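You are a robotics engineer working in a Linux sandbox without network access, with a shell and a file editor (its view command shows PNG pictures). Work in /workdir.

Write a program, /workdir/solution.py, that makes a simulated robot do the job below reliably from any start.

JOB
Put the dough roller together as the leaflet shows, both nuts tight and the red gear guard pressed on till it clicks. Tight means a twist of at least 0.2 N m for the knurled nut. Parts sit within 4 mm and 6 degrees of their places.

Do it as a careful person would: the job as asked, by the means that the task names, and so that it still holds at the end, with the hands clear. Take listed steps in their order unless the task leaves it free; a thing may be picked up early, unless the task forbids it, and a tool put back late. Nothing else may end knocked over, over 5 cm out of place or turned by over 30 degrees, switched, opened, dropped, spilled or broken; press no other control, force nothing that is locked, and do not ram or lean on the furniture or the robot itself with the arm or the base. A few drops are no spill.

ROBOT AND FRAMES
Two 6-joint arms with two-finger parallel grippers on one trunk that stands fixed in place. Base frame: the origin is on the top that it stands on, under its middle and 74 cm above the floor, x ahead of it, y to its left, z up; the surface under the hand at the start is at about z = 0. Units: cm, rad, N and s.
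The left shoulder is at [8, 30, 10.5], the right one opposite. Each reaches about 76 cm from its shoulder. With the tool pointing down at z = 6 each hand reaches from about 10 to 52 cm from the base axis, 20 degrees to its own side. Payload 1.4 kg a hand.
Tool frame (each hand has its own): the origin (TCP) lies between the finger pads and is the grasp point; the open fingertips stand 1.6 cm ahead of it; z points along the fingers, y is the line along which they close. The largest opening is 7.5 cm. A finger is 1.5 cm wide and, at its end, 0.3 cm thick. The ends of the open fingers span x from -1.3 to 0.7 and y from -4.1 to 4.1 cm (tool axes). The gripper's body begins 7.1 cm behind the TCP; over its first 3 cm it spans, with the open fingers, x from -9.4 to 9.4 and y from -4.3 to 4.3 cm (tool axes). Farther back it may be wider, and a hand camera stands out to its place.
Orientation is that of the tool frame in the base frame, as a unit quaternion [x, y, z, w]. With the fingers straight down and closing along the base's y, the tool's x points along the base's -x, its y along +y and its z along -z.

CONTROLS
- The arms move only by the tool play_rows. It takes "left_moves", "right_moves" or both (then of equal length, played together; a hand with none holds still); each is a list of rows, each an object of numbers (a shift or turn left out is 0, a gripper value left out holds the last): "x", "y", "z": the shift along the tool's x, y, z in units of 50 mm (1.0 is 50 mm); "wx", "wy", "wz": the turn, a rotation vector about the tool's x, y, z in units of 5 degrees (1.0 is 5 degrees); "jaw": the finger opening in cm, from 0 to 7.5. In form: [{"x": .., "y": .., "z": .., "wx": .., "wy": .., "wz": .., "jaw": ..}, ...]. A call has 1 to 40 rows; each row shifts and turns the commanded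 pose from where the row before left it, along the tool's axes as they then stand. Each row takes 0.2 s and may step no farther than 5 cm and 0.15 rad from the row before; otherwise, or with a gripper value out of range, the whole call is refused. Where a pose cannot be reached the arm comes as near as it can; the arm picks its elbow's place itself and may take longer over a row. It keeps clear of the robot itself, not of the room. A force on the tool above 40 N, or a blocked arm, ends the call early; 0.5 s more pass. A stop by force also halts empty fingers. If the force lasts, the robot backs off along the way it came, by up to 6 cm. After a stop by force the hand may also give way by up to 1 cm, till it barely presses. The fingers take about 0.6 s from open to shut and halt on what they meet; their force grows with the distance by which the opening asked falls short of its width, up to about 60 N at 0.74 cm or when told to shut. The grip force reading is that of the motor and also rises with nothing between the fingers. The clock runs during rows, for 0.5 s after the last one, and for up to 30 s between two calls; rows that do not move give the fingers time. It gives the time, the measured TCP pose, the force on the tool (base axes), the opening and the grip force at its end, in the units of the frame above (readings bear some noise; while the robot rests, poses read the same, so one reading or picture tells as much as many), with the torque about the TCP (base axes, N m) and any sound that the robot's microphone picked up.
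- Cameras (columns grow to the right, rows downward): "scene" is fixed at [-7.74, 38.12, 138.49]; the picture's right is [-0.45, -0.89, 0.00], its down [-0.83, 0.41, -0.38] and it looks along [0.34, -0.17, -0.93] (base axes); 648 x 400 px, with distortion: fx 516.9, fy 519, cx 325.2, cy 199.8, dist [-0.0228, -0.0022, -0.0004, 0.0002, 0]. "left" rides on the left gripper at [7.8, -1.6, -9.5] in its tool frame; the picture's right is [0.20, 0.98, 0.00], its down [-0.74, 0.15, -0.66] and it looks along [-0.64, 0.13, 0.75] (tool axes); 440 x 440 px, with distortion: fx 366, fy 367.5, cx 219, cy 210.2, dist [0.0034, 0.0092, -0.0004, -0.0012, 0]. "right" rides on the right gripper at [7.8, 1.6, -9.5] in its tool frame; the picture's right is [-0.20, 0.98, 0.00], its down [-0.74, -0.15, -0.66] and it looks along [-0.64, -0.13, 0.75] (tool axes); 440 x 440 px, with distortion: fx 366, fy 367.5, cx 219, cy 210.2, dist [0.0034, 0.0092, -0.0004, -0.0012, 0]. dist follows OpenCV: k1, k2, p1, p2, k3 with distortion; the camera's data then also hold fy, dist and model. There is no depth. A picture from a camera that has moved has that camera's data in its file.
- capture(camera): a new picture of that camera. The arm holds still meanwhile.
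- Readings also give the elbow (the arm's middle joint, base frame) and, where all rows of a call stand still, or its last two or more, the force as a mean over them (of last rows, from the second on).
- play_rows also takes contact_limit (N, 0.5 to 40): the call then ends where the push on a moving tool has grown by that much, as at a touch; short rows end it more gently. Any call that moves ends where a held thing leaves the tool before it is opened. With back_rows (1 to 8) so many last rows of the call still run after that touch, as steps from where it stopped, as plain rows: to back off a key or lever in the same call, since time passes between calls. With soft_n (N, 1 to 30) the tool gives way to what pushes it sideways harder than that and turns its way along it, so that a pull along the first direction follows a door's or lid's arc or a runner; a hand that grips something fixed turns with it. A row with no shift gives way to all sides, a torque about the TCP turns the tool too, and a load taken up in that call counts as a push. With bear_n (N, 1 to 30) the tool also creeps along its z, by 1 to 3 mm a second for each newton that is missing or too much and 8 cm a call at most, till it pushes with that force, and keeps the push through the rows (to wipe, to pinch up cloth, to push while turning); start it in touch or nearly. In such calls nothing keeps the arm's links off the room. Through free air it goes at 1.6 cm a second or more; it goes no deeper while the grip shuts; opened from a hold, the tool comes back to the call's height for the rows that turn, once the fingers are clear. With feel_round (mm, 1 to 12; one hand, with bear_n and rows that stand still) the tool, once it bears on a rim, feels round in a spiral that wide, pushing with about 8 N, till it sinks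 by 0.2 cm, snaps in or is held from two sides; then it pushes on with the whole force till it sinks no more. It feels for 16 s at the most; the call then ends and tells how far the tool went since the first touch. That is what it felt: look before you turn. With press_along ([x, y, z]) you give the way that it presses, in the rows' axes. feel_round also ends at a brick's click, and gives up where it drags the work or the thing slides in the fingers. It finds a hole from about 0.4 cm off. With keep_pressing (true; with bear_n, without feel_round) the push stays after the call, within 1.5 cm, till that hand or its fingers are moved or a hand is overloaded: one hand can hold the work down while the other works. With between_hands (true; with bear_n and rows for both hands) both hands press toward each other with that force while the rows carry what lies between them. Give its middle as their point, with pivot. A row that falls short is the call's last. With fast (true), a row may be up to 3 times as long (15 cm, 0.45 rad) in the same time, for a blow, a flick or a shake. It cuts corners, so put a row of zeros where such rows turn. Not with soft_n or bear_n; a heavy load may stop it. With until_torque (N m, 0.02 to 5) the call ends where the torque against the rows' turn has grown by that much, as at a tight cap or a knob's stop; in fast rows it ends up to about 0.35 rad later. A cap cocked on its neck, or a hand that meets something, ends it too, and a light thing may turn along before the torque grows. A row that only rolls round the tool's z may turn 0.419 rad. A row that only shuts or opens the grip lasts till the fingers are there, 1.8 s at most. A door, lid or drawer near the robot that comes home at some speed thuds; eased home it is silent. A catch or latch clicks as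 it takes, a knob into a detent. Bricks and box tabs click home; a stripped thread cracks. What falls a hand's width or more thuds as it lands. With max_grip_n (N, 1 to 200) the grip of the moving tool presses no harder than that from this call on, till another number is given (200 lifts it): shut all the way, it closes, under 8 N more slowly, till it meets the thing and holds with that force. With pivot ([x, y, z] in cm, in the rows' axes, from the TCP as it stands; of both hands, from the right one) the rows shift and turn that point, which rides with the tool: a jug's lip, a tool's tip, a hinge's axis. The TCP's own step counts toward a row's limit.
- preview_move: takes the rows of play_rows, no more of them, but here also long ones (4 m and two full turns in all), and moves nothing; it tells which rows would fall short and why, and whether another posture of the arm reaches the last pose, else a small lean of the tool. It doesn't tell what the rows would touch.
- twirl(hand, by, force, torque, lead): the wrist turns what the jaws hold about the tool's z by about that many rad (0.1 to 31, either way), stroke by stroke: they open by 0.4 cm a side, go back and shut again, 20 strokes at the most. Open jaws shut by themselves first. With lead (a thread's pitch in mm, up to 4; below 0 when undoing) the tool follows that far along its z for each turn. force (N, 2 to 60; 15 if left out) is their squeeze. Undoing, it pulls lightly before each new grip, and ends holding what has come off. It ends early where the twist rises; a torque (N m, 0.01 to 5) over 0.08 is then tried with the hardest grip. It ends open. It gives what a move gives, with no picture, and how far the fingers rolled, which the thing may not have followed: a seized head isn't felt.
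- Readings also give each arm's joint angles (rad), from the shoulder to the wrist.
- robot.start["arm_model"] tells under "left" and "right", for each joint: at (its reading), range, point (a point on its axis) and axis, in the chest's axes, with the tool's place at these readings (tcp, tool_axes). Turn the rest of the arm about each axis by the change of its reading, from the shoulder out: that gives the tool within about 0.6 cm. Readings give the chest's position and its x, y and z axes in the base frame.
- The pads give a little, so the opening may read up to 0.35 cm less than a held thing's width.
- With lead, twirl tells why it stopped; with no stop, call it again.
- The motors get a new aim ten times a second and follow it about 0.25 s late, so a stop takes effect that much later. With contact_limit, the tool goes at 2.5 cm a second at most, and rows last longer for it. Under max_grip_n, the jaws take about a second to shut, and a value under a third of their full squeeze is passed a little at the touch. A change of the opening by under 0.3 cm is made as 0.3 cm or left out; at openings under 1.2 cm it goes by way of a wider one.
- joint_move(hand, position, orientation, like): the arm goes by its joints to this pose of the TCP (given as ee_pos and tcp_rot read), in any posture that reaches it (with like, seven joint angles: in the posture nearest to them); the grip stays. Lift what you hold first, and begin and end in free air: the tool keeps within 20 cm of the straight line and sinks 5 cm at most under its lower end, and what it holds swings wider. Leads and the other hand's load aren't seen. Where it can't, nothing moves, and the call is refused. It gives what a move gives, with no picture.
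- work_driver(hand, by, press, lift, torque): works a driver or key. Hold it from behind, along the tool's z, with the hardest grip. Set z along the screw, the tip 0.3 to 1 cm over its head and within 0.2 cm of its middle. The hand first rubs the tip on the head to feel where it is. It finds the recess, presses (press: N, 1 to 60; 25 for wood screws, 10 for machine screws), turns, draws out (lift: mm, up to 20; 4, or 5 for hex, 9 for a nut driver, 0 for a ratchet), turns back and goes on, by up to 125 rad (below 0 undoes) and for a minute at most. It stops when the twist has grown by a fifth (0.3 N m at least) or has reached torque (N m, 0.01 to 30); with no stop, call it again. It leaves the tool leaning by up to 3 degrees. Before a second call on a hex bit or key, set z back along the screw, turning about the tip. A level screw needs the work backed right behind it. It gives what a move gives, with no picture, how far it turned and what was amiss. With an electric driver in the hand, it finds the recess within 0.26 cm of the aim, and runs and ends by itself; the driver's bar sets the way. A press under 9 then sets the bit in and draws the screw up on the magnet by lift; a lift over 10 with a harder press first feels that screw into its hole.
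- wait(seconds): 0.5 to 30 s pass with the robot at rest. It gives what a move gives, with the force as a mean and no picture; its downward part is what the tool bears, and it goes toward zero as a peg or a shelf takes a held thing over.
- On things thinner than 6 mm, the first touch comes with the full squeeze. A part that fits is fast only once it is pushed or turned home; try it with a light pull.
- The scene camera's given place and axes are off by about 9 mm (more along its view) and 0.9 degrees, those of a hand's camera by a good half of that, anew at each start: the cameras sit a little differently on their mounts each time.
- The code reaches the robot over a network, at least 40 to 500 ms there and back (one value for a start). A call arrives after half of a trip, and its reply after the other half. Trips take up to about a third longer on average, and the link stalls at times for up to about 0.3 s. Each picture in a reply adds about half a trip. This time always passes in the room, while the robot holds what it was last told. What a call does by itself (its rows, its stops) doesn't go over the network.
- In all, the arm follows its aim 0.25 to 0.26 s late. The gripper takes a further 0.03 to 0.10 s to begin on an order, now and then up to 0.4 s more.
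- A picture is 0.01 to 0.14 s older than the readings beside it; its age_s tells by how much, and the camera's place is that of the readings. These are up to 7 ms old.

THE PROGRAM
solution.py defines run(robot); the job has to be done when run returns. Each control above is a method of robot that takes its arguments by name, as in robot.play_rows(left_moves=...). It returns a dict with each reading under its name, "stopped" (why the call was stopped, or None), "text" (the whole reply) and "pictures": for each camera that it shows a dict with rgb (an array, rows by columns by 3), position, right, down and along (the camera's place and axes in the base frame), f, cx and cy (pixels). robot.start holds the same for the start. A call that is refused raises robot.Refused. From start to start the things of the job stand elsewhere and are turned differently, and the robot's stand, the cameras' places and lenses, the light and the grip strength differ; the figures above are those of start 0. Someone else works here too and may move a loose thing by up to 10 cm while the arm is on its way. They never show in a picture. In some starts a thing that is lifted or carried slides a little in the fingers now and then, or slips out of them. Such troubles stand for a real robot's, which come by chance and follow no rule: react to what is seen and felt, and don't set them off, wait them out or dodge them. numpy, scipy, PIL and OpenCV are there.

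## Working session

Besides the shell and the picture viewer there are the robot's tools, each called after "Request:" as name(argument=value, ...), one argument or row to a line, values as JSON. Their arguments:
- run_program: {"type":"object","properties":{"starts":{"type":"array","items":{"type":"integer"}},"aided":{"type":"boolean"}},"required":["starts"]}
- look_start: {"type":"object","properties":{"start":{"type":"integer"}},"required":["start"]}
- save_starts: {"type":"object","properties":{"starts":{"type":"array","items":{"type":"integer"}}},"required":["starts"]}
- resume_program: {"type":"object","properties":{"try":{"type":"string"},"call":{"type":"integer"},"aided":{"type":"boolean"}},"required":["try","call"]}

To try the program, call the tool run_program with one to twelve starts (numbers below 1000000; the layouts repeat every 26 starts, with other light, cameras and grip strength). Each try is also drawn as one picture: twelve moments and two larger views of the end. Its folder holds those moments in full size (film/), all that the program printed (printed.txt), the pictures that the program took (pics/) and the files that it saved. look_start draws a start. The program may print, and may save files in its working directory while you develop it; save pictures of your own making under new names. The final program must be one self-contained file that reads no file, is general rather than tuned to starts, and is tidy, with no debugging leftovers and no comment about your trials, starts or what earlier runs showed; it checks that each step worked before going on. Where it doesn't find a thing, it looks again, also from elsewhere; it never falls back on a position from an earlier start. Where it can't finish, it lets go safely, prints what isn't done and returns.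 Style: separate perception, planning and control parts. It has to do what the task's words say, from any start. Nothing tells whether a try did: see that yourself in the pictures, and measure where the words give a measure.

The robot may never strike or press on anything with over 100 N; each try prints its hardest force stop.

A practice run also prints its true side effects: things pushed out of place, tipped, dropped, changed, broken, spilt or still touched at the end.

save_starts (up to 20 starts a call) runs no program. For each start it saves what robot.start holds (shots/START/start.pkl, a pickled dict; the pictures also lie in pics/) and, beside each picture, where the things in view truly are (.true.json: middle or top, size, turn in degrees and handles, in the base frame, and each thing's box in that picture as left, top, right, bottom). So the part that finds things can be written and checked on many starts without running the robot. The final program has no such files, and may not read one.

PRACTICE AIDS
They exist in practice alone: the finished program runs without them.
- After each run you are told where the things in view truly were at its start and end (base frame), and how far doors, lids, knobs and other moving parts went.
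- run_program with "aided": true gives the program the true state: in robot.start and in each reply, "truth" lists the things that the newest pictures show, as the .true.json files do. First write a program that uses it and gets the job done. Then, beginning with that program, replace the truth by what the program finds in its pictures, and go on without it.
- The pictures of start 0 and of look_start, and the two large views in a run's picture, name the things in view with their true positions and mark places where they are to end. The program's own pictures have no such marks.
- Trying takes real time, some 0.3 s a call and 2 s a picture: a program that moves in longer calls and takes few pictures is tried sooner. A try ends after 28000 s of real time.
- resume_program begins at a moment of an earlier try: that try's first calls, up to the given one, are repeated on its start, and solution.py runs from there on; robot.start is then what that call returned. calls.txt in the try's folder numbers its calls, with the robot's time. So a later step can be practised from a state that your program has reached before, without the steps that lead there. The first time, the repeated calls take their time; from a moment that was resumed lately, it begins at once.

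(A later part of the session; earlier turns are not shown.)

Request:
resume_program(
  try="015_start15",
  call=274,
  aided=true,
)

```text
start 15: the program ran to its end; ended at 772 s after 85 calls; force stops 1, the hardest at 40 N; side effects: none; picture: runs/017_start15/film.png
truly, at the start (base frame, cm): roller frame middle [35.8, 28.1, 6.9], turned -91.0 degrees; short bearing middle [49.6, 18.3, 1.2], turned 85.0 degrees; tall bearing middle [16.2, -3.6, 2.1], turned 177.0 degrees; bearing cap middle [19.5, 15.3, 0.6], turned 4.0 degrees; short bearing middle [27.7, 8.9, 1.2], turned -82.0 degrees; tall bearing middle [22.7, 5.1, 2.1], turned 13.0 degrees; bearing cap middle [23.7, -14.9, 0.6], turned 136.0 degrees; plain roll middle [43.5, 54.8, 4.6], turned -107.0 degrees; handwheel roll middle [52.8, 54.3, 4.6], turned -107.0 degrees; feed plate middle [37.5, -16.9, 0.9], turned 157.0 degrees; feed plate middle [54.1, -6.1, 2.1], turned -76.0 degrees; knurled nut middle [34.4, 53.4, 0.9], turned -3.0 degrees; knurled nut middle [32.7, 48.5, 0.9], turned -89.0 degrees; gear guard middle [19.3, 53.8, 6.0], turned -160.0 degrees; rolling pin middle [66.6, -33.0, 2.8], turned 0.0 degrees; roll rest middle [48.2, 54.4, 2.4], turned -107.0 degrees
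truly, at the end (base frame, cm): roller frame middle [35.8, 28.1, 6.9], turned -91.0 degrees; tall bearing middle [35.8, 36.5, 9.0], turned -91.0 degrees; bearing cap middle [35.8, 36.4, 11.8], turned 90.0 degrees; short bearing middle [35.9, 36.5, 5.7], turned -91.0 degrees; tall bearing middle [35.7, 22.1, 9.0], turned 89.0 degrees; bearing cap middle [35.7, 22.2, 11.8], turned -90.0 degrees; plain roll middle [35.9, 28.1, 6.1], turned -91.0 degrees; handwheel roll middle [35.8, 30.5, 10.3], turned -90.0 degrees; feed plate middle [37.5, -16.9, 0.9], turned 157.0 degrees; feed plate middle [54.1, -6.1, 2.1], turned -76.0 degrees; knurled nut middle [33.4, 36.4, 13.2], turned 146.0 degrees; knurled nut middle [32.7, 48.5, 0.9], turned -89.0 degrees; gear guard middle [19.3, 53.8, 6.0], turned -160.0 degrees; roll rest middle [47.9, 54.1, 2.4], turned -106.0 degrees; leaflet middle [71.3, 15.7, 13.3], turned -86.0 degrees; plate rest middle [47.2, -2.9, 0.6], turned -113.0 degrees
```

```bash
cd /workdir; d=$(ls -d runs/* | tail -1); echo $d; grep -v "play_rows {}  .* o 3\.[45]" $d/log.txt | cut -c1-200
```

```text
runs/017_start15
span 204
  #276 held 0.64 [   0.49   -0.02    2.06 -178.61   -0.04   19.7 ]
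  #276 off [ 0.2   0.07  0.58  0.38 -0.07 -0.19] frame [ 34.42  29.98 -90.15]
  #278 held 0.64 [   0.45   -0.02    2.09 -178.74   -0.04   18.88]
  #278 off [ 0.12 -0.01 -0.08 -0.4   0.35 -0.28] frame [ 34.41  29.97 -90.14]
  #280 held 0.65 [   0.44   -0.02    2.1  -178.79   -0.05   18.79]
  #280 off [-0.11 -0.06 -0.18 -0.44  0.25  0.16] frame [ 34.41  29.97 -90.13]
  #282 held 0.65 [   0.44   -0.01    2.11 -178.8    -0.05   18.87]
  #282 off [-0.11 -0.03 -0.05 -0.06  0.14  0.2 ] frame [ 34.42  29.97 -90.11]
  #284 held 0.65 [   0.43   -0.01    2.11 -178.84   -0.05   18.68]
  #284 off [-0.14  0.02  0.83  2.    0.01  0.4 ] frame [ 34.42  29.97 -90.1 ]
  #287 held 0.65 [   0.44   -0.02    2.09 -178.82   -0.05   18.66]
  #287 off [-0.07  0.07  0.83  0.52  1.85 -0.35] frame [ 34.43  29.97 -90.08]
  #290 held 0.65 [   0.43   -0.02    2.1  -178.82   -0.05   18.74]
  #290 off [-0.04  0.1   0.82  1.4   0.32 -0.08] frame [ 34.45  29.97 -90.06]
  #292 play_rows {} STOP:stopped in row 16 (left hand): the force on the tool passed its limit at 40 N (the readings are from after the stop) [33.65, 36.56, 15.44] F [-0.4, -0.5, -1.9] M [0.06, -0.3, 
  #293 play_rows {'contact_limit': 8} STOP:stopped in row 2 (left hand): touch [33.64, 36.54, 15.43] F [-2.2, -0.4, -0.4] M [0.16, -0.43, 0.03] o 2.59 {'stops so far': '1, the hardest at 40 N'}
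  #294 play_rows {'contact_limit': 8}  [33.67, 36.52, 15.42] F [1.8, 1.0, 3.9] M [0.0, 0.06, 0.04] o 2.59 {'stops so far': '1, the hardest at 40 N'}
  #295 held 0.61 [   0.58   -0.03    1.93 -178.03   -0.06   25.12]
  #295 off [ 0.26  0.1   0.08  1.19 -3.95 -0.07] frame [ 34.46  29.96 -90.05]
  #296 play_rows {}  [33.75, 36.87, 15.25] F [2.7, 2.0, 8.6] M [-0.03, 0.59, 0.09] o 2.59 {'stops so far': '1, the hardest at 40 N'}
span 246 [ 31.87  37.15  14.98 168.04 -64.51   0.  ]
  #300 thing nut 0.70 [32.17 36.78 13.15 -1.42 -1.7  -0.  ]
h 0.76 TRUE [([-7.0, -2.5, 13.8], 54, 0)]
  #301 play_rows {'max_grip_n': 25}  [33.53, 36.99, 15.51] F [0.4, -0.7, 0.4] M [-0.02, -0.01, -0.03] o 2.62 {'stops so far': '1, the hardest at 40 N'}
grip 21.4
  #302 play_rows {'until_torque': 0.3}  [33.54, 36.42, 14.93] F [-4.1, 0.8, 0.2] M [-0.06, -0.12, 0.08] o 2.55 {'stops so far': '1, the hardest at 40 N'}
  #306 thing nut 0.66 [32.2  36.75 13.08 -1.18 -1.86 -0.  ]
h 0.69 TRUE [([-7.0, -2.5, 13.7], -179, 0)]
  #307 play_rows {'max_grip_n': 25}  [33.66, 36.87, 15.76] F [0.2, 0.8, 0.1] M [-0.03, -0.02, -0.01] o 2.59 {'stops so far': '1, the hardest at 40 N'}
grip 21.5
  #308 play_rows {'until_torque': 0.3}  [33.59, 36.59, 15.24] F [1.1, 0.1, 0.1] M [-0.04, 0.08, 0.1] o 2.59 {'stops so far': '1, the hardest at 40 N'}
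  #312 thing nut 0.68 [32.2  36.78 13.02 -1.41 -1.98 -0.  ]
h 0.63 TRUE [([-7.0, -2.5, 13.7], -57, 0)]
  #313 play_rows {'max_grip_n': 25}  [33.66, 36.91, 15.31] F [0.0, 0.3, 0.8] M [0.0, 0.02, 0.01] o 2.59 {'stops so far': '1, the hardest at 40 N'}
grip 22.3
  #314 play_rows {'until_torque': 0.3}  [33.53, 36.53, 14.79] F [-1.9, -1.3, 0.3] M [0.08, 0.05, 0.1] o 2.59 {'stops so far': '1, the hardest at 40 N'}
  #318 thing nut 0.70 [32.19 36.79 12.97 -1.45 -1.97 -0.  ]
h 0.58 TRUE [([-7.0, -2.5, 13.6], 64, 0)]
  #319 play_rows {'max_grip_n': 25}  [33.62, 36.94, 15.71] F [-0.2, -0.6, 0.2] M [-0.02, -0.02, 0.01] o 2.59 {'stops so far': '1, the hardest at 40 N'}
grip 22.7
  #320 play_rows {'until_torque': 0.3}  [33.57, 36.4, 15.11] F [-0.8, -1.6, -0.3] M [0.02, -0.04, 0.03] o 2.59 {'stops so far': '1, the hardest at 40 N'}
  #324 thing nut 0.70 [32.16 36.79 12.89 -1.34 -2.08 -0.  ]
h 0.5 TRUE [([-7.0, -2.5, 13.5], -176, 0)]
  #325 play_rows {'max_grip_n': 25}  [33.63, 36.89, 15.37] F [-0.6, 0.1, 0.1] M [0.03, -0.06, -0.02] o 2.59 {'stops so far': '1, the hardest at 40 N'}
grip 22.3
  #326 play_rows {'until_torque': 0.3}  [33.52, 36.58, 14.87] F [1.3, 0.5, 1.4] M [-0.06, -0.2, 0.07] o 2.59 {'stops so far': '1, the hardest at 40 N'}
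  #330 thing nut 0.70 [32.19 36.76 12.84 -1.55 -1.97  0.  ]
h 0.45 TRUE [([-7.0, -2.5, 13.5], -55, 0)]
  #331 play_rows {'max_grip_n': 25}  [33.63, 36.88, 15.37] F [-1.1, 1.3, 0.3] M [0.03, 0.0, 0.02] o 2.59 {'stops so far': '1, the hardest at 40 N'}
grip 22.1
  #332 play_rows {'until_torque': 0.3}  [33.61, 36.47, 14.86] F [-0.9, 0.8, -0.2] M [-0.08, -0.22, 0.02] o 2.59 {'stops so far': '1, the hardest at 40 N'}
  #336 thing nut 0.69 [32.17 36.83 12.74 -1.42 -2.05 -0.  ]
h 0.35 TRUE [([-7.0, -2.5, 13.4], 65, 0)]
  #337 play_rows {'max_grip_n': 25}  [33.59, 36.92, 15.4] F [1.5, 0.7, 0.3] M [0.06, -0.05, 0.08] o 2.59 {'stops so far': '1, the hardest at 40 N'}
grip 22.3
  #338 play_rows {'until_torque': 0.3}  [33.61, 36.43, 14.82] F [4.5, 1.1, 1.8] M [-0.14, 0.11, 0.09] o 2.59 {'stops so far': '1, the hardest at 40 N'}
  #342 thing nut 0.69 [32.17 36.84 12.7  -1.06 -1.68 -0.  ]
h 0.31 TRUE [([-7.0, -2.5, 13.3], -176, 0)]
  #343 play_rows {'max_grip_n': 25}  [33.62, 36.9, 15.3] F [0.8, 0.9, 0.0] M [-0.01, -0.01, -0.05] o 2.59 {'stops so far': '1, the hardest at 40 N'}
grip 22.2
  #344 play_rows {'until_torque': 0.3}  [33.61, 36.46, 14.74] F [-1.6, -0.7, -0.5] M [-0.11, -0.15, 0.06] o 2.59 {'stops so far': '1, the hardest at 40 N'}
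  #348 thing nut 0.70 [32.17 36.88 12.64 -1.55 -1.94 -0.  ]
h 0.25 TRUE [([-7.0, -2.5, 13.3], -55, 0)]
  #349 play_rows {'max_grip_n': 25}  [33.6, 36.96, 15.16] F [2.4, 0.3, 2.3] M [-0.07, 0.19, -0.03] o 2.55 {'stops so far': '1, the hardest at 40 N'}
grip 21.5
  #350 play_rows {'until_torque': 0.3} STOP:stopped in row 13 (left hand): the torque grew by the amount asked [33.64, 36.97, 14.8] F [1.5, 0.8, 1.2] M [0.01, 0.06, 0.03] o 2.55 {'stops so far': '1, t
rolled 68.1166036629084
  #351 wait {'seconds': 0.5}  [18.6, -47.92, 24.04] F [0.4, -0.9, 0.1] M [-0.01, 0.0, 0.0] o 7.49 {'stops so far': '1, the hardest at 40 N'}
SAVED 351
  #352 play_rows {}  [33.65, 36.94, 14.78] F [-0.6, -0.4, -0.5] M [0.12, 0.14, 0.17] o 2.55 {'stops so far': '1, the hardest at 40 N'}
  #353 play_rows {}  [33.59, 36.89, 14.77] F [-4.2, -1.1, 0.2] M [0.04, 0.02, 0.33] o 2.59 {'stops so far': '1, the hardest at 40 N'}
  #354 play_rows {}  [33.61, 36.94, 14.76] F [-0.6, -0.7, -0.3] M [0.05, 0.21, 0.15] o 2.59 {'stops so far': '1, the hardest at 40 N'}
  #355 play_rows {}  [33.57, 36.9, 14.77] F [-1.0, -2.0, 0.2] M [0.08, 0.01, 0.28] o 2.62 {'stops so far': '1, the hardest at 40 N'}
  #356 play_rows {}  [33.6, 36.9, 14.72] F [-1.2, -0.8, 0.6] M [0.03, 0.13, 0.14] o 2.62 {'stops so far': '1, the hardest at 40 N'}
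  #357 play_rows {}  [33.55, 36.82, 14.68] F [-4.6, -1.0, 0.7] M [-0.03, -0.09, 0.18] o 2.62 {'stops so far': '1, the hardest at 40 N'}
TRUE [([-7.0, -2.5, 13.2], -123, 0)]
SAVED 359
```

```bash
cd /workdir && wc -l src/*.py exp/*.py dev/*.py && ls runs | tail -20
```

```text
   240 src/a_geometry.py
    93 src/b_kinematics.py
   200 src/c_parts.py
   217 src/d_edges.py
    66 src/e_calibration.py
    37 src/f_world.py
    83 src/g_sight.py
   213 src/h_space.py
   153 src/i_grips.py
    95 src/j_arms.py
   115 src/k_job.py
    95 exp/aid.py
    19 exp/e1.py
    17 exp/e10.py
    15 exp/e11.py
    29 exp/e12.py
    26 exp/e13.py
    12 exp/e2.py
    31 exp/e3.py
    28 exp/e4.py
    20 exp/e5.py
    30 exp/e6.py
    39 exp/e7.py
    31 exp/e8.py
    23 exp/e9.py
    37 dev/base0.py
   119 dev/base1.py
    31 dev/c1.py
     8 dev/c2.py
    31 dev/c3.py
    37 dev/c4.py
    16 dev/c5.py
    44 dev/c6.py
   107 dev/fit0.py
    33 dev/kin0.py
    50 dev/lib.py
    69 dev/m_finger.py
    26 dev/m_frame.py
    56 dev/m_parts.py
    11 dev/mont.py
    29 dev/plan.py
    38 dev/reach.py
    15 dev/zoom.py
  2684 total
011_start42
011_start49
011_start50
011_start57
012_start1
012_start13
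012_start16
013_start1
013_start13
014_start13
014_start23
014_start3
014_start5
014_start9
015_start0
015_start15
015_start17
015_start3
016_start15
017_start15
```

```bash
cd /workdir && cat src/a_geometry.py src/b_kinematics.py src/c_parts.py
```

```text
"""Assembles the dough roller as its leaflet shows.

Lengths are in cm, angles in rad, forces in N. A pose is a 4 x 4 matrix.
"""
import functools
import itertools
from dataclasses import dataclass, field

import cv2
import numpy as np
from scipy.optimize import least_squares, linear_sum_assignment
from scipy.sparse.csgraph import dijkstra
from scipy.spatial import ConvexHull, cKDTree
from scipy.spatial.transform import Rotation

# ======================================================================================
# Geometry
# ======================================================================================

UP = np.array([0.0, 0.0, 1.0])
DEG = np.pi / 180


def rot_x(a):
    c, s = np.cos(a), np.sin(a)
    return np.array([[1, 0, 0], [0, c, -s], [0, s, c]])


def rot_y(a):
    c, s = np.cos(a), np.sin(a)
    return np.array([[c, 0, s], [0, 1, 0], [-s, 0, c]])


def rot_z(a):
    c, s = np.cos(a), np.sin(a)
    return np.array([[c, -s, 0], [s, c, 0], [0, 0, 1]])


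def rot_of(vector):
    return cv2.Rodrigues(np.asarray(vector, float))[0]


def rotvec(R):
    return Rotation.from_matrix(R).as_rotvec()


def pose(position=(0, 0, 0), R=None):
    T = np.eye(4)
    T[:3, 3] = position
    if R is not None:
        T[:3, :3] = R
    return T


def flat_pose(x, y, yaw, z=0.0):
    return pose((x, y, z), rot_z(yaw))


def inv(T):
    return pose(-T[:3, :3].T @ T[:3, 3], T[:3, :3].T)


def apply(T, points):
    return np.asarray(points, float) @ T[:3, :3].T + T[:3, 3]


def shifted(T, shift):
    return pose(T[:3, 3] + shift, T[:3, :3])


def nudged(T, step):
    """T moved by a shift and a rotation vector, both in its own axes."""
    return T @ pose(step[:3], rot_of(step[3:]))


def step_to(A, B):
    """The step that nudges A into B."""
    D = inv(A) @ B
    return np.r_[D[:3, 3], rotvec(D[:3, :3])]


def blend(A, B, t):
    return nudged(A, t * step_to(A, B))


def distance(A, B):
    step = step_to(A, B)
    return np.linalg.norm(step[:3]), np.linalg.norm(step[3:])


def yaw_of(T):
    return np.arctan2(T[1, 0], T[0, 0])


def tilt_of(T):
    return np.arccos(np.clip(T[2, 2], -1, 1))


def wrapped(angle, period=2 * np.pi):
    return (angle + period / 2) % period - period / 2


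def unit(v):
    return v / np.maximum(np.linalg.norm(v, axis=-1, keepdims=True), 1e-12)


def orthonormal(M):
    U, _, V = np.linalg.svd(M)
    return U @ V


class Solid:
    """A convex body between two rings of corners; a smooth one has no edges along its side."""

    def __init__(self, low, high, paint, smooth=False):
        self.low, self.high = np.array(low, float), np.array(high, float)
        self.paint, self.smooth = paint, smooth
        self.corners = np.vstack([self.low, self.high])
        self.middle = self.corners.mean(0)
        self.radius = np.linalg.norm(self.corners - self.middle, axis=1).max()
        ahead_low, ahead_high = np.roll(self.low, -1, 0), np.roll(self.high, -1, 0)
        sides = np.cross(ahead_high - self.low, self.high - ahead_low)
        ends = [np.cross(ring, np.roll(ring, -1, 0)).sum(0) for ring in (self.low, self.high)]
        anchors = np.vstack([(self.low + ahead_high) / 2, self.low[:1], self.high[:1]])
        normals = unit(np.vstack([sides] + ends))
        self.normals = normals * np.sign(((anchors - self.middle) * normals).sum(1))[:, None]
        self.offsets = (self.corners @ self.normals.T).max(0)

    def depth(self, points):
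        """How far the points lie outside (below 0: inside)."""
        return (points @ self.normals.T - self.offsets).max(-1)

    def entry(self, eye, rays):
        """The multiple of each ray at which it enters, or infinity."""
        gap = self.offsets - self.normals @ eye
        rate = rays @ self.normals.T
        rate = np.where(np.abs(rate) < 1e-12, 1e-12, rate)
        t = gap / rate
        enter = np.where(rate < 0, t, -np.inf).max(1)
        leave = np.where(rate > 0, t, np.inf).min(1)
        return np.where((enter < leave) & (leave > 0), enter, np.inf)

    def moved(self, T):
        return Solid(apply(T, self.low), apply(T, self.high), self.paint, self.smooth)


def ring(outline, axis, at):
    return np.insert(np.array(outline, float), axis, at, axis=1)


def prism(outline, axis, start, end, paint):
    return Solid(ring(outline, axis, start), ring(outline, axis, end), paint)


def box(xs, ys, zs, paint):
    return prism([(xs[0], ys[0]), (xs[1], ys[0]), (xs[1], ys[1]), (xs[0], ys[1])], 2, *zs, paint)


def circle(centre, radius, sides=24):
    a = np.arange(sides) * 2 * np.pi / sides
    return np.array(centre) + radius * np.c_[np.cos(a), np.sin(a)]


def rod(centre, radius, axis, start, end, paint, end_radius=None, sides=24):
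    return Solid(ring(circle(centre, radius, sides), axis, start),
                 ring(circle(centre, end_radius or radius, sides), axis, end), paint, smooth=True)


class Shape:
    """A rigid body made of convex solids, with points spread along the edges that a picture shows."""

    def __init__(self, solids, marks=(), spacing=0.15, like=None):
        self.solids = solids
        self.corners = np.vstack([s.corners for s in solids])
        self.low, self.high = self.corners.min(0), self.corners.max(0)
        self.middle = (self.low + self.high) / 2
        self.radius = np.linalg.norm(self.corners - self.middle, axis=1).max()
        starts, ends, sides, drawn = [], [], [], []
        for s in solids:
            count = len(s.low)
            starts += [s.low, s.high, s.low]
            ends += [np.roll(s.low, -1, 0), np.roll(s.high, -1, 0), s.high]
            beside = np.stack([np.roll(s.normals[:count], 1, 0), s.normals[:count]], 1)
            sides += [np.zeros((2 * count, 2, 3)), beside * s.smooth]
            drawn += [False] * (3 * count)
        for outline in marks:
            starts.append(outline)
            ends.append(np.roll(outline, -1, 0))
            sides.append(np.zeros((len(outline), 2, 3)))
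            drawn += [True] * len(outline)
        starts, ends, sides = np.vstack(starts), np.vstack(ends), np.vstack(sides)
        spans = ends - starts
        if like is None:
            counts = np.maximum(1, np.round(np.linalg.norm(spans, axis=1) / spacing)).astype(int)
            edge = np.repeat(np.arange(len(counts)), counts)
            share = np.concatenate([(np.arange(n) + 0.5) / n for n in counts])
            true = np.array(drawn)[edge] | self._on_edge(
                starts[edge] + share[:, None] * spans[edge], unit(spans[edge]), sides[edge].any((1, 2)))
            self.edge, self.share = edge[true], share[true]
        else:
            self.edge, self.share = like.edge, like.share
        self.points = starts[self.edge] + self.share[:, None] * spans[self.edge]
        self.tangents = unit(spans[self.edge])
        self.sides = sides[self.edge]
        self.smooth = self.sides.any((1, 2))

    def _on_edge(self, points, tangents, smooth):
        """False where an edge of one solid is buried in the body or lies in a flat face of it."""
        u = unit(np.cross(tangents, [0.31, 0.57, 0.76]))
        v = np.cross(tangents, u)
        inside = np.zeros(len(points), int)
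        for a in np.arange(16) * np.pi / 8:
            inside += self.depth(points + 0.01 * (np.cos(a) * u + np.sin(a) * v)) < 0
        return (inside < 15) & (smooth | (inside != 8))

    def depth(self, points):
        return np.min([s.depth(points) for s in self.solids], 0)

    def cast(self, eye, rays):
        """For each ray from the eye, the multiple at which it meets the body, and which solid it meets."""
        nearest, which = np.full(len(rays), np.inf), np.full(len(rays), -1)
        ways = unit(rays)
        for k, s in enumerate(self.solids):
            to = s.middle - eye
            near = np.flatnonzero(to @ to - (ways @ to) ** 2 < s.radius ** 2)
            if len(near):
                t = s.entry(eye, rays[near])
                closer = t < nearest[near]
                nearest[near[closer]], which[near[closer]] = t[closer], k
        return nearest, which

    def hides(self, eye, points, slack=0.0):
        rays = points - eye
        return self.cast(eye, rays)[0] < 1 - slack / np.linalg.norm(rays, axis=1)

    def seen_from(self, eye):
        """The indices of the edge points that the body itself leaves in view."""
        facing = np.einsum('nij,nj->ni', self.sides, self.points - eye)
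        index = np.flatnonzero(~self.smooth | (facing[:, 0] * facing[:, 1] < 0))
        return index[~self.hides(eye, self.points[index], 0.05)]


# ======================================================================================
# The robot's build
# ======================================================================================

SIDES = {'left': 1, 'right': -1}
JOINT_RANGE = np.array([[-2.58, 3.01], [-1.53, 2.05], [0.035, 3.05], [-1.535, 1.535], [0.035, 3.1], [-2.059, 2.059]])
UPPER_ARM, FOREARM, WRIST = 26.4, np.array([24.5, 0.0, 6.0]), 7.4
HAND = np.array([-4.4, 0.0, -16.63])
DOWN = np.diag([-1.0, 1.0, -1.0])
FULL_OPENING = 7.5
FINGERTIP = 1.64


def other_side(side):
    return 'left' if side == 'right' else 'right'


def shoulder(side):
    return np.array([6.0, 30.0 * SIDES[side], 10.495])


def turns(axis, angles):
    """A stack of rotations about one of the three axes."""
    c, s = np.cos(angles), np.sin(angles)
    R = np.zeros(np.shape(angles) + (3, 3))
    i, j = (axis + 1) % 3, (axis + 2) % 3
    R[..., axis, axis], R[..., i, i], R[..., j, j], R[..., j, i], R[..., i, j] = 1, c, c, s, -s
    return R


def chain(side, q):
    """The tool's pose and the places of shoulder, elbow and the two wrist joints, for one or many postures."""
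    q, s = np.moveaxis(np.asarray(q, float), -1, 0), SIDES[side]
    R = turns(2, -s * q[0])
    joints = [shoulder(side) + R @ [2.0, 0, 0]]
    for angle, link in ((q[1], [0, 0, UPPER_ARM]), (q[2] - np.pi / 2, FOREARM), (q[3] - np.pi / 2, [0, 0, -WRIST])):
        R = R @ turns(1, angle)
        joints.append(joints[-1] + R @ link)
    R = R @ turns(0, s * (q[4] - np.pi / 2)) @ turns(2, s * q[5])
    T = np.zeros(R.shape[:-2] + (4, 4))
    T[..., :3, :3], T[..., :3, 3], T[..., 3, 3] = R @ DOWN, joints[-1] + R @ HAND, 1
    return T, np.stack(joints, -2)


def tool_at(side, q):
    return chain(side, q)[0]


def posture_for(side, T):
    """The joint angles for one or many tool poses; not a number where the arm is too short."""
    s, R = SIDES[side], T[..., :3, :3] @ DOWN
    wrist = T[..., :3, 3] - R @ HAND - shoulder(side)
    bearing = np.arctan2(wrist[..., 1], wrist[..., 0])
    R = turns(2, -bearing) @ R
    roll = -np.arcsin(np.clip(R[..., 1, 2], -1, 1))
    pitch, spin = np.arctan2(R[..., 0, 2], R[..., 2, 2]), np.arctan2(R[..., 1, 0], R[..., 1, 1])
    out = np.hypot(wrist[..., 0], wrist[..., 1]) - 2 + WRIST * np.sin(pitch)
    up = wrist[..., 2] + WRIST * np.cos(pitch)
    fore = np.linalg.norm(FOREARM)
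    cosine = (out ** 2 + up ** 2 - UPPER_ARM ** 2 - fore ** 2) / (2 * UPPER_ARM * fore)
    bend = np.arccos(np.where(np.abs(cosine) <= 1, cosine, np.nan))
    lean = np.arctan2(out, up) - np.arctan2(fore * np.sin(bend), UPPER_ARM + fore * np.cos(bend))
    elbow = bend + np.arctan2(FOREARM[2], FOREARM[0])
    return np.stack([-s * bearing, lean, elbow, pitch + np.pi - lean - elbow, np.pi / 2 + s * roll, s * spin], -1)


def leeway(q):
    """How far a posture is from the nearest end of a joint's range."""
    return np.nan_to_num(np.minimum(q - JOINT_RANGE[:, 0], JOINT_RANGE[:, 1] - q).min(-1), nan=-1.0)


def pointing(yaw, pitch=0.0):
    """The tool's axes with the fingers down, leaning by the pitch toward the yaw's direction."""
    return rot_z(yaw) @ DOWN @ rot_y(-pitch)


# Sections through a finger: z, its two bounds in x, and its inner and outer face beyond half the opening.
FINGER_SECTIONS = np.array([
    [1.64, -0.405, 0.662, 0.0, 0.28], [0.5, -1.473, 0.667, 0.0, 0.49], [-0.8, -2.627, 0.671, 0.063, 0.697],
    [-2.0, -3.725, 0.676, 0.142, 1.137], [-3.2, -4.803, 0.681, 0.214, 1.651], [-4.4, -6.553, 0.685, 0.299, 2.141],
    [-5.5, -8.583, 0.69, 0.225, 2.653]])


@functools.lru_cache(200)
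def fingers(opening):
    solids = []
    for s in (-1, 1):
        rings = [ring([(x, s * (opening / 2 + y)) for x, y in ((x0, y0), (x1, y0), (x1, y1), (x0, y1))], 2, z)
                 for z, x0, x1, y0, y1 in FINGER_SECTIONS]
        solids += [Solid(low, high, 'hand') for low, high in zip(rings, rings[1:])]
    return Shape(solids, spacing=0.12)


# ======================================================================================
# The things on the table, and the leaflet's steps
# ======================================================================================

BOTH = (-1, 1)
UPRIGHT_X, UPRIGHT_TOP, STUD_Y, STUD_TOP, SLOT_FLOOR = 7.1, 11.19, -2.5, 13.8, 4.5
WING_TOP, PLATE_Y, PLATE_PIN_TOP, BASE_TOP, BLOCK_TOP = 7.39, 6.61, 8.6, 1.4, 2.8
HALF_TURN = pose(R=rot_z(np.pi))


@dataclass(eq=False)
class Grip:
    """The tool's pose in a part's axes, the part's width there, and how much the grip is disliked."""
    pose: np.ndarray
    width: float
    cost: float


@dataclass(eq=False)
class Kind:
    """`twins` are the turns that leave it looking the same, `rests` the ways it can lie on the table,
    and `behind` is what stands unseen behind it."""
    name: str
    shape: Shape
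    count: int = 1
    twins: list = field(default_factory=lambda: [np.eye(4)])
    rests: list = field(default_factory=lambda: [np.eye(4)])
    grips: list = field(default_factory=list)
    round_about: int = None
    behind: list = field(default_factory=list)

    @property
    def bulk(self):
        """The solids to keep clear of."""
        return self.shape.solids + self.behind

    def twin_nearest(self, T, other):
        """The pose that looks like T and is turned most like the other pose."""
        if self.round_about is None:
            return max((T @ twin for twin in self.twins), key=lambda t: np.trace(t[:3, :3].T @ other[:3, :3]))
        D = T[:3, :3].T @ other[:3, :3]
        i, j = (self.round_about + 1) % 3, (self.round_about + 2) % 3
        return T @ pose(R=turns(self.round_about, np.arctan2(D[j, i] - D[i, j], D[i, i] + D[j, j])))


def lying(shape, *rotations):
    return [pose((0, 0, -(shape.corners @ R.T)[:, 2].min()), R) for R in rotations]


def grips_at(tip, across, toward, width, cost=0.0, pitches=(0, 10, 20, 30, 40, -10, -20)):
    """Grips that close along `across` with the fingertips at `tip`, pointing about along `toward`."""
    grips = []
    across, toward = np.array(across, float), np.array(toward, float)
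    for s, pitch in itertools.product(BOTH, pitches):
        R = np.c_[np.cross(s * across, toward), s * across, toward] @ rot_y(-pitch * DEG)
        point = np.array(tip) - toward * 0.5 * abs(np.sin(pitch * DEG))
        grips.append(Grip(pose(point - R @ [0.13, 0, FINGERTIP], R), width, cost + (pitch / 20) ** 2 + (pitch < 0) * 0.3))
    return grips


X, Y, Z = np.eye(3)


def frame_kind():
    solids = [box((-9.89, 12.39), (-8.39, 8.39), (0.16, 1.38), 'blue'), box((9.0, 11.04), (-2.15, 2.15), (1.38, BLOCK_TOP), 'red')]
    for x in (-UPRIGHT_X, UPRIGHT_X):
        xs = (x - 0.776, x + 0.776)
        solids += [box(xs, (-3.565, 3.565), (1.38, 4.48), 'blue'),
                   rod((x, STUD_Y), 0.26, 2, UPRIGHT_TOP, STUD_TOP, 'steel', sides=12),
                   rod((x, -STUD_Y), 0.26, 2, UPRIGHT_TOP, 12.2, 'steel', sides=12)]
        for s in BOTH:
            wing = [(s * 3.565, 4.07), (s * 3.565, WING_TOP), (s * 8.775, WING_TOP), (s * 8.775, 6.7)]
            solids += [box(xs, (s * 1.338, s * 3.565), (4.48, UPRIGHT_TOP), 'blue'), prism(wing, 0, *xs, 'blue'),
                       rod((x, s * PLATE_Y), 0.26, 2, WING_TOP, PLATE_PIN_TOP, 'steel', sides=12)]
    label = ring([(-5.04, -8.03), (5.04, -8.03), (5.04, -6.0), (-5.04, -6.0)], 2, 1.38)
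    return Kind('frame', Shape(solids, [label], 0.25))


def bearing_kind(name, height, paint, tips):
    floor, solids = height - 1.44, []
    for xs, half in (((-1.2, -0.89), 1.79), ((-0.89, 0.89), 1.23), ((0.89, 1.2), 1.79)):
        solids.append(box(xs, (-half, half), (0.04, floor), paint))
        for s in BOTH:
            outline = [(0.675, floor), (half, floor), (half, height - 0.03), (0.855, height - 0.03), (0.675, height - 0.36)]
            solids.append(prism(np.array(outline) * [s, 1], 0, *xs, paint))
    shape = Shape(solids, spacing=0.1)
    grips = [grip for y, z, cost in tips for grip in grips_at((0, y, z), X, -Z, 2.4, cost)]
    return Kind(name, shape, 2, [np.eye(4), HALF_TURN], lying(shape, np.eye(3)), grips)


def roll_kind(name, wheel):
    solids = [rod((0, 0), 2.0, 0, -5.68, 5.68, 'steel', sides=32), rod((0, 0), 2.2, 0, 9.4, 10.4, 'white'),
              rod((0, 0), 0.6, 0, -11.7 if wheel else -8.6, 9.4, 'steel', sides=16)]
    if wheel:
        solids.append(rod((0, 0), 3.92, 0, -12.75, -11.7, 'black', sides=32))
    grips = [grip for x in (0, -1.2, 1.2, -2.4, 2.4) for grip in grips_at((x, 0, -1.0), Y, -Z, 4.0, 0.25 * x * x)]
    twins = [pose(R=rot_x(a * DEG)) for a in (0, 15, -15, 30, -30, 45, -45)]
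    return Kind(name, Shape(solids), 1, twins, [pose((0, 0, 4.6))], grips, round_about=0)


def cap_kind():
    holes = [ring(circle((0, s * STUD_Y), 0.378, 16), 2, 1.2) for s in BOTH]
    shape = Shape([box((-0.89, 0.89), (-3.785, 3.785), (0, 1.2), 'steel')], holes, 0.1)
    grips = [grip for y, cost in ((STUD_Y, 0), (-STUD_Y, 0.5)) for grip in grips_at((0, y, 0.2), X, -Z, 1.8, cost)]
    return Kind('cap', shape, 2, [np.eye(4), HALF_TURN], lying(shape, np.eye(3)), grips)


def nut_kind():
    marks = [ring(circle((0, 0), radius), 2, 1.7) for radius in (0.82, 0.31)]
    shape = Shape([rod((0, 0), 0.85, 2, 0, 0.67, 'brass'), rod((0, 0), 1.36, 2, 0.67, 1.7, 'brass')], marks, 0.1)
    twins = [pose(R=rot_z(a * DEG)) for a in range(0, 360, 20)]
    return Kind('nut', shape, 2, twins, lying(shape, np.eye(3)), grips_at((0, 0, 0.35), Y, -Z, 2.7)[:7], round_about=2)


def guard_kind():
    shape = Shape([box((0.99, 1.23), (-2.77, 2.77), (0, 11.88), 'red'), box((-1.23, 1.23), (-2.77, 2.77), (11.64, 11.88), 'red')]
                  + [box((-1.23, 1.23), (s * 2.53, s * 2.77), (0, 11.88), 'red') for s in BOTH])
    grips = [grip for x, z, cost in ((0.2, 9.6, 0), (0.6, 10.4, 0.5), (0.2, 8.0, 0.5))
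             for grip in grips_at((x, 0, z), Y, -Z, 5.6, cost, range(-70, 50, 10))]
    return Kind('guard', shape, 1, rests=lying(shape, np.eye(3)), grips=grips)


def plate_kind():
    holes = [ring(circle((s * UPRIGHT_X, 0), 0.39, 16), 2, 0.48) for s in BOTH]
    shape = Shape([box((-8, 8), (-2.5, 2.5), (0.02, 0.48), 'white')]
                  + [box((s * 5.41, s * 5.78), (-2.5, 2.5), (0.48, 1.68), 'white') for s in BOTH], holes)
    grips = [grip for x in (0, -1.5, 1.5) for grip in grips_at((x, 0, 0.04), Y, -Z, 5.0, 0.6 + 0.3 * x * x)]
    grips += [grip for s in BOTH for y in (0, -1.0, 1.0, -2.0, 2.0) for grip in grips_at((s * 5.6, y, 0.68), X, -Z, 0.4, 0.3 * y * y)]
    return Kind('plate', shape, 2, [np.eye(4), HALF_TURN], lying(shape, np.eye(3)), grips)


def roll_rest_kind():
    solids = [box((-8.5, 8.5), (-6, 6), (0, 0.4), 'brown')]
    for x, y in itertools.product((-6.9, 6.9), (-4.5, 4.5)):
        solids.append(box((x - 0.5, x + 0.5), (y - 1.2, y + 1.2), (0.4, 4.0), 'brown'))
        solids += [box((x - 0.5, x + 0.5), (y + s * 0.7, y + s * 1.2), (4.0, 4.8), 'brown') for s in BOTH]
    return Kind('roll rest', Shape(solids, spacing=0.3), twins=[np.eye(4), HALF_TURN])


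def plate_rest_kind():
    solids = [box((s * 3.5, s * 4.5), (-7.2, 7.2), (0, 1.2), 'brown') for s in BOTH] + [box((-3.5, 3.5), (-0.5, 0.5), (0, 0.8), 'brown')]
    return Kind('plate rest', Shape(solids, spacing=0.3), twins=[np.eye(4), HALF_TURN])


def leaflet_kind():
    sheet = prism([(0, 0), (0.6, 0), (13.6, 26.5), (13, 26.7)], 0, -21, 21, 'white')
    return Kind('leaflet', Shape([sheet], spacing=0.6), behind=[box((-150, 150), (18, 40), (0, 150), 'wall')])


FRAME, CAP, NUT, GUARD, PLATE = frame_kind(), cap_kind(), nut_kind(), guard_kind(), plate_kind()
SHORT_BEARING = bearing_kind('short bearing', 2.4, 'brass', [(0, 0.22, 0), (1.2, 0.9, 1.0), (-1.2, 0.9, 1.0)])
TALL_BEARING = bearing_kind('tall bearing', 4.2, 'black', [(0, 1.7, 0)])
PLAIN_ROLL, WHEEL_ROLL = roll_kind('plain roll', False), roll_kind('handwheel roll', True)
ROLL_REST, PLATE_REST, LEAFLET = roll_rest_kind(), plate_rest_kind(), leaflet_kind()
ROLLING_PIN = Kind('rolling pin', Shape([rod((0, 2.75), 2.75, 0, -13, 13, 'wood'), rod((0, 2.75), 1.3, 0, -21, 21, 'wood')], spacing=0.5))


@dataclass(eq=False)
class Step:
    """A part's place in the frame's axes. `way` holds the shifts from that place, in their order, through
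    which the part comes to it; at the `gate` shift, the last free one, it is lined up."""
    kind: Kind
    seat: np.ndarray
    way: list

    @property
    def gate(self):
        return self.way[-1]


def straight_down(kind, x, y, z, free_at, *higher):
    return Step(kind, pose((x, y, z)), [UP * (level - z) for level in (*higher, free_at)])


def leaflet_steps():
    """The steps in the leaflet's order; those within one list may come in either order."""
    ends = (-UPRIGHT_X, UPRIGHT_X)
    return [
        [straight_down(SHORT_BEARING, x, 0, SLOT_FLOOR, UPRIGHT_TOP + 0.45) for x in ends],
        [straight_down(PLAIN_ROLL, 0, 0, SLOT_FLOOR + 1.56, SLOT_FLOOR + 4.6, UPRIGHT_TOP + 1.2)],
        [straight_down(TALL_BEARING, x, 0, SLOT_FLOOR + 2.4, UPRIGHT_TOP + 0.45) for x in ends],
        [straight_down(WHEEL_ROLL, 0, 0, SLOT_FLOOR + 5.76, UPRIGHT_TOP + 1.9)],
        [straight_down(CAP, x, 0, UPRIGHT_TOP, STUD_TOP + 0.4) for x in ends],
        [straight_down(NUT, x, STUD_Y, UPRIGHT_TOP + 1.2, STUD_TOP + 0.4) for x in ends],
        [Step(GUARD, pose((9.9, 0, BASE_TOP)), [np.array([2.6, 0, 1.8]), np.array([0, 0, 1.8])])],
        [straight_down(PLATE, 0, s * PLATE_Y, WING_TOP, PLATE_PIN_TOP + 0.45) for s in BOTH]]


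@dataclass(eq=False)
class Thing:
    """Something on the table. `exact` tells that a hand's camera has measured it since it last moved."""
    kind: Kind
    pose: np.ndarray
    exact: bool = False

    @property
    def middle(self):
        return apply(self.pose, self.kind.shape.middle)
```

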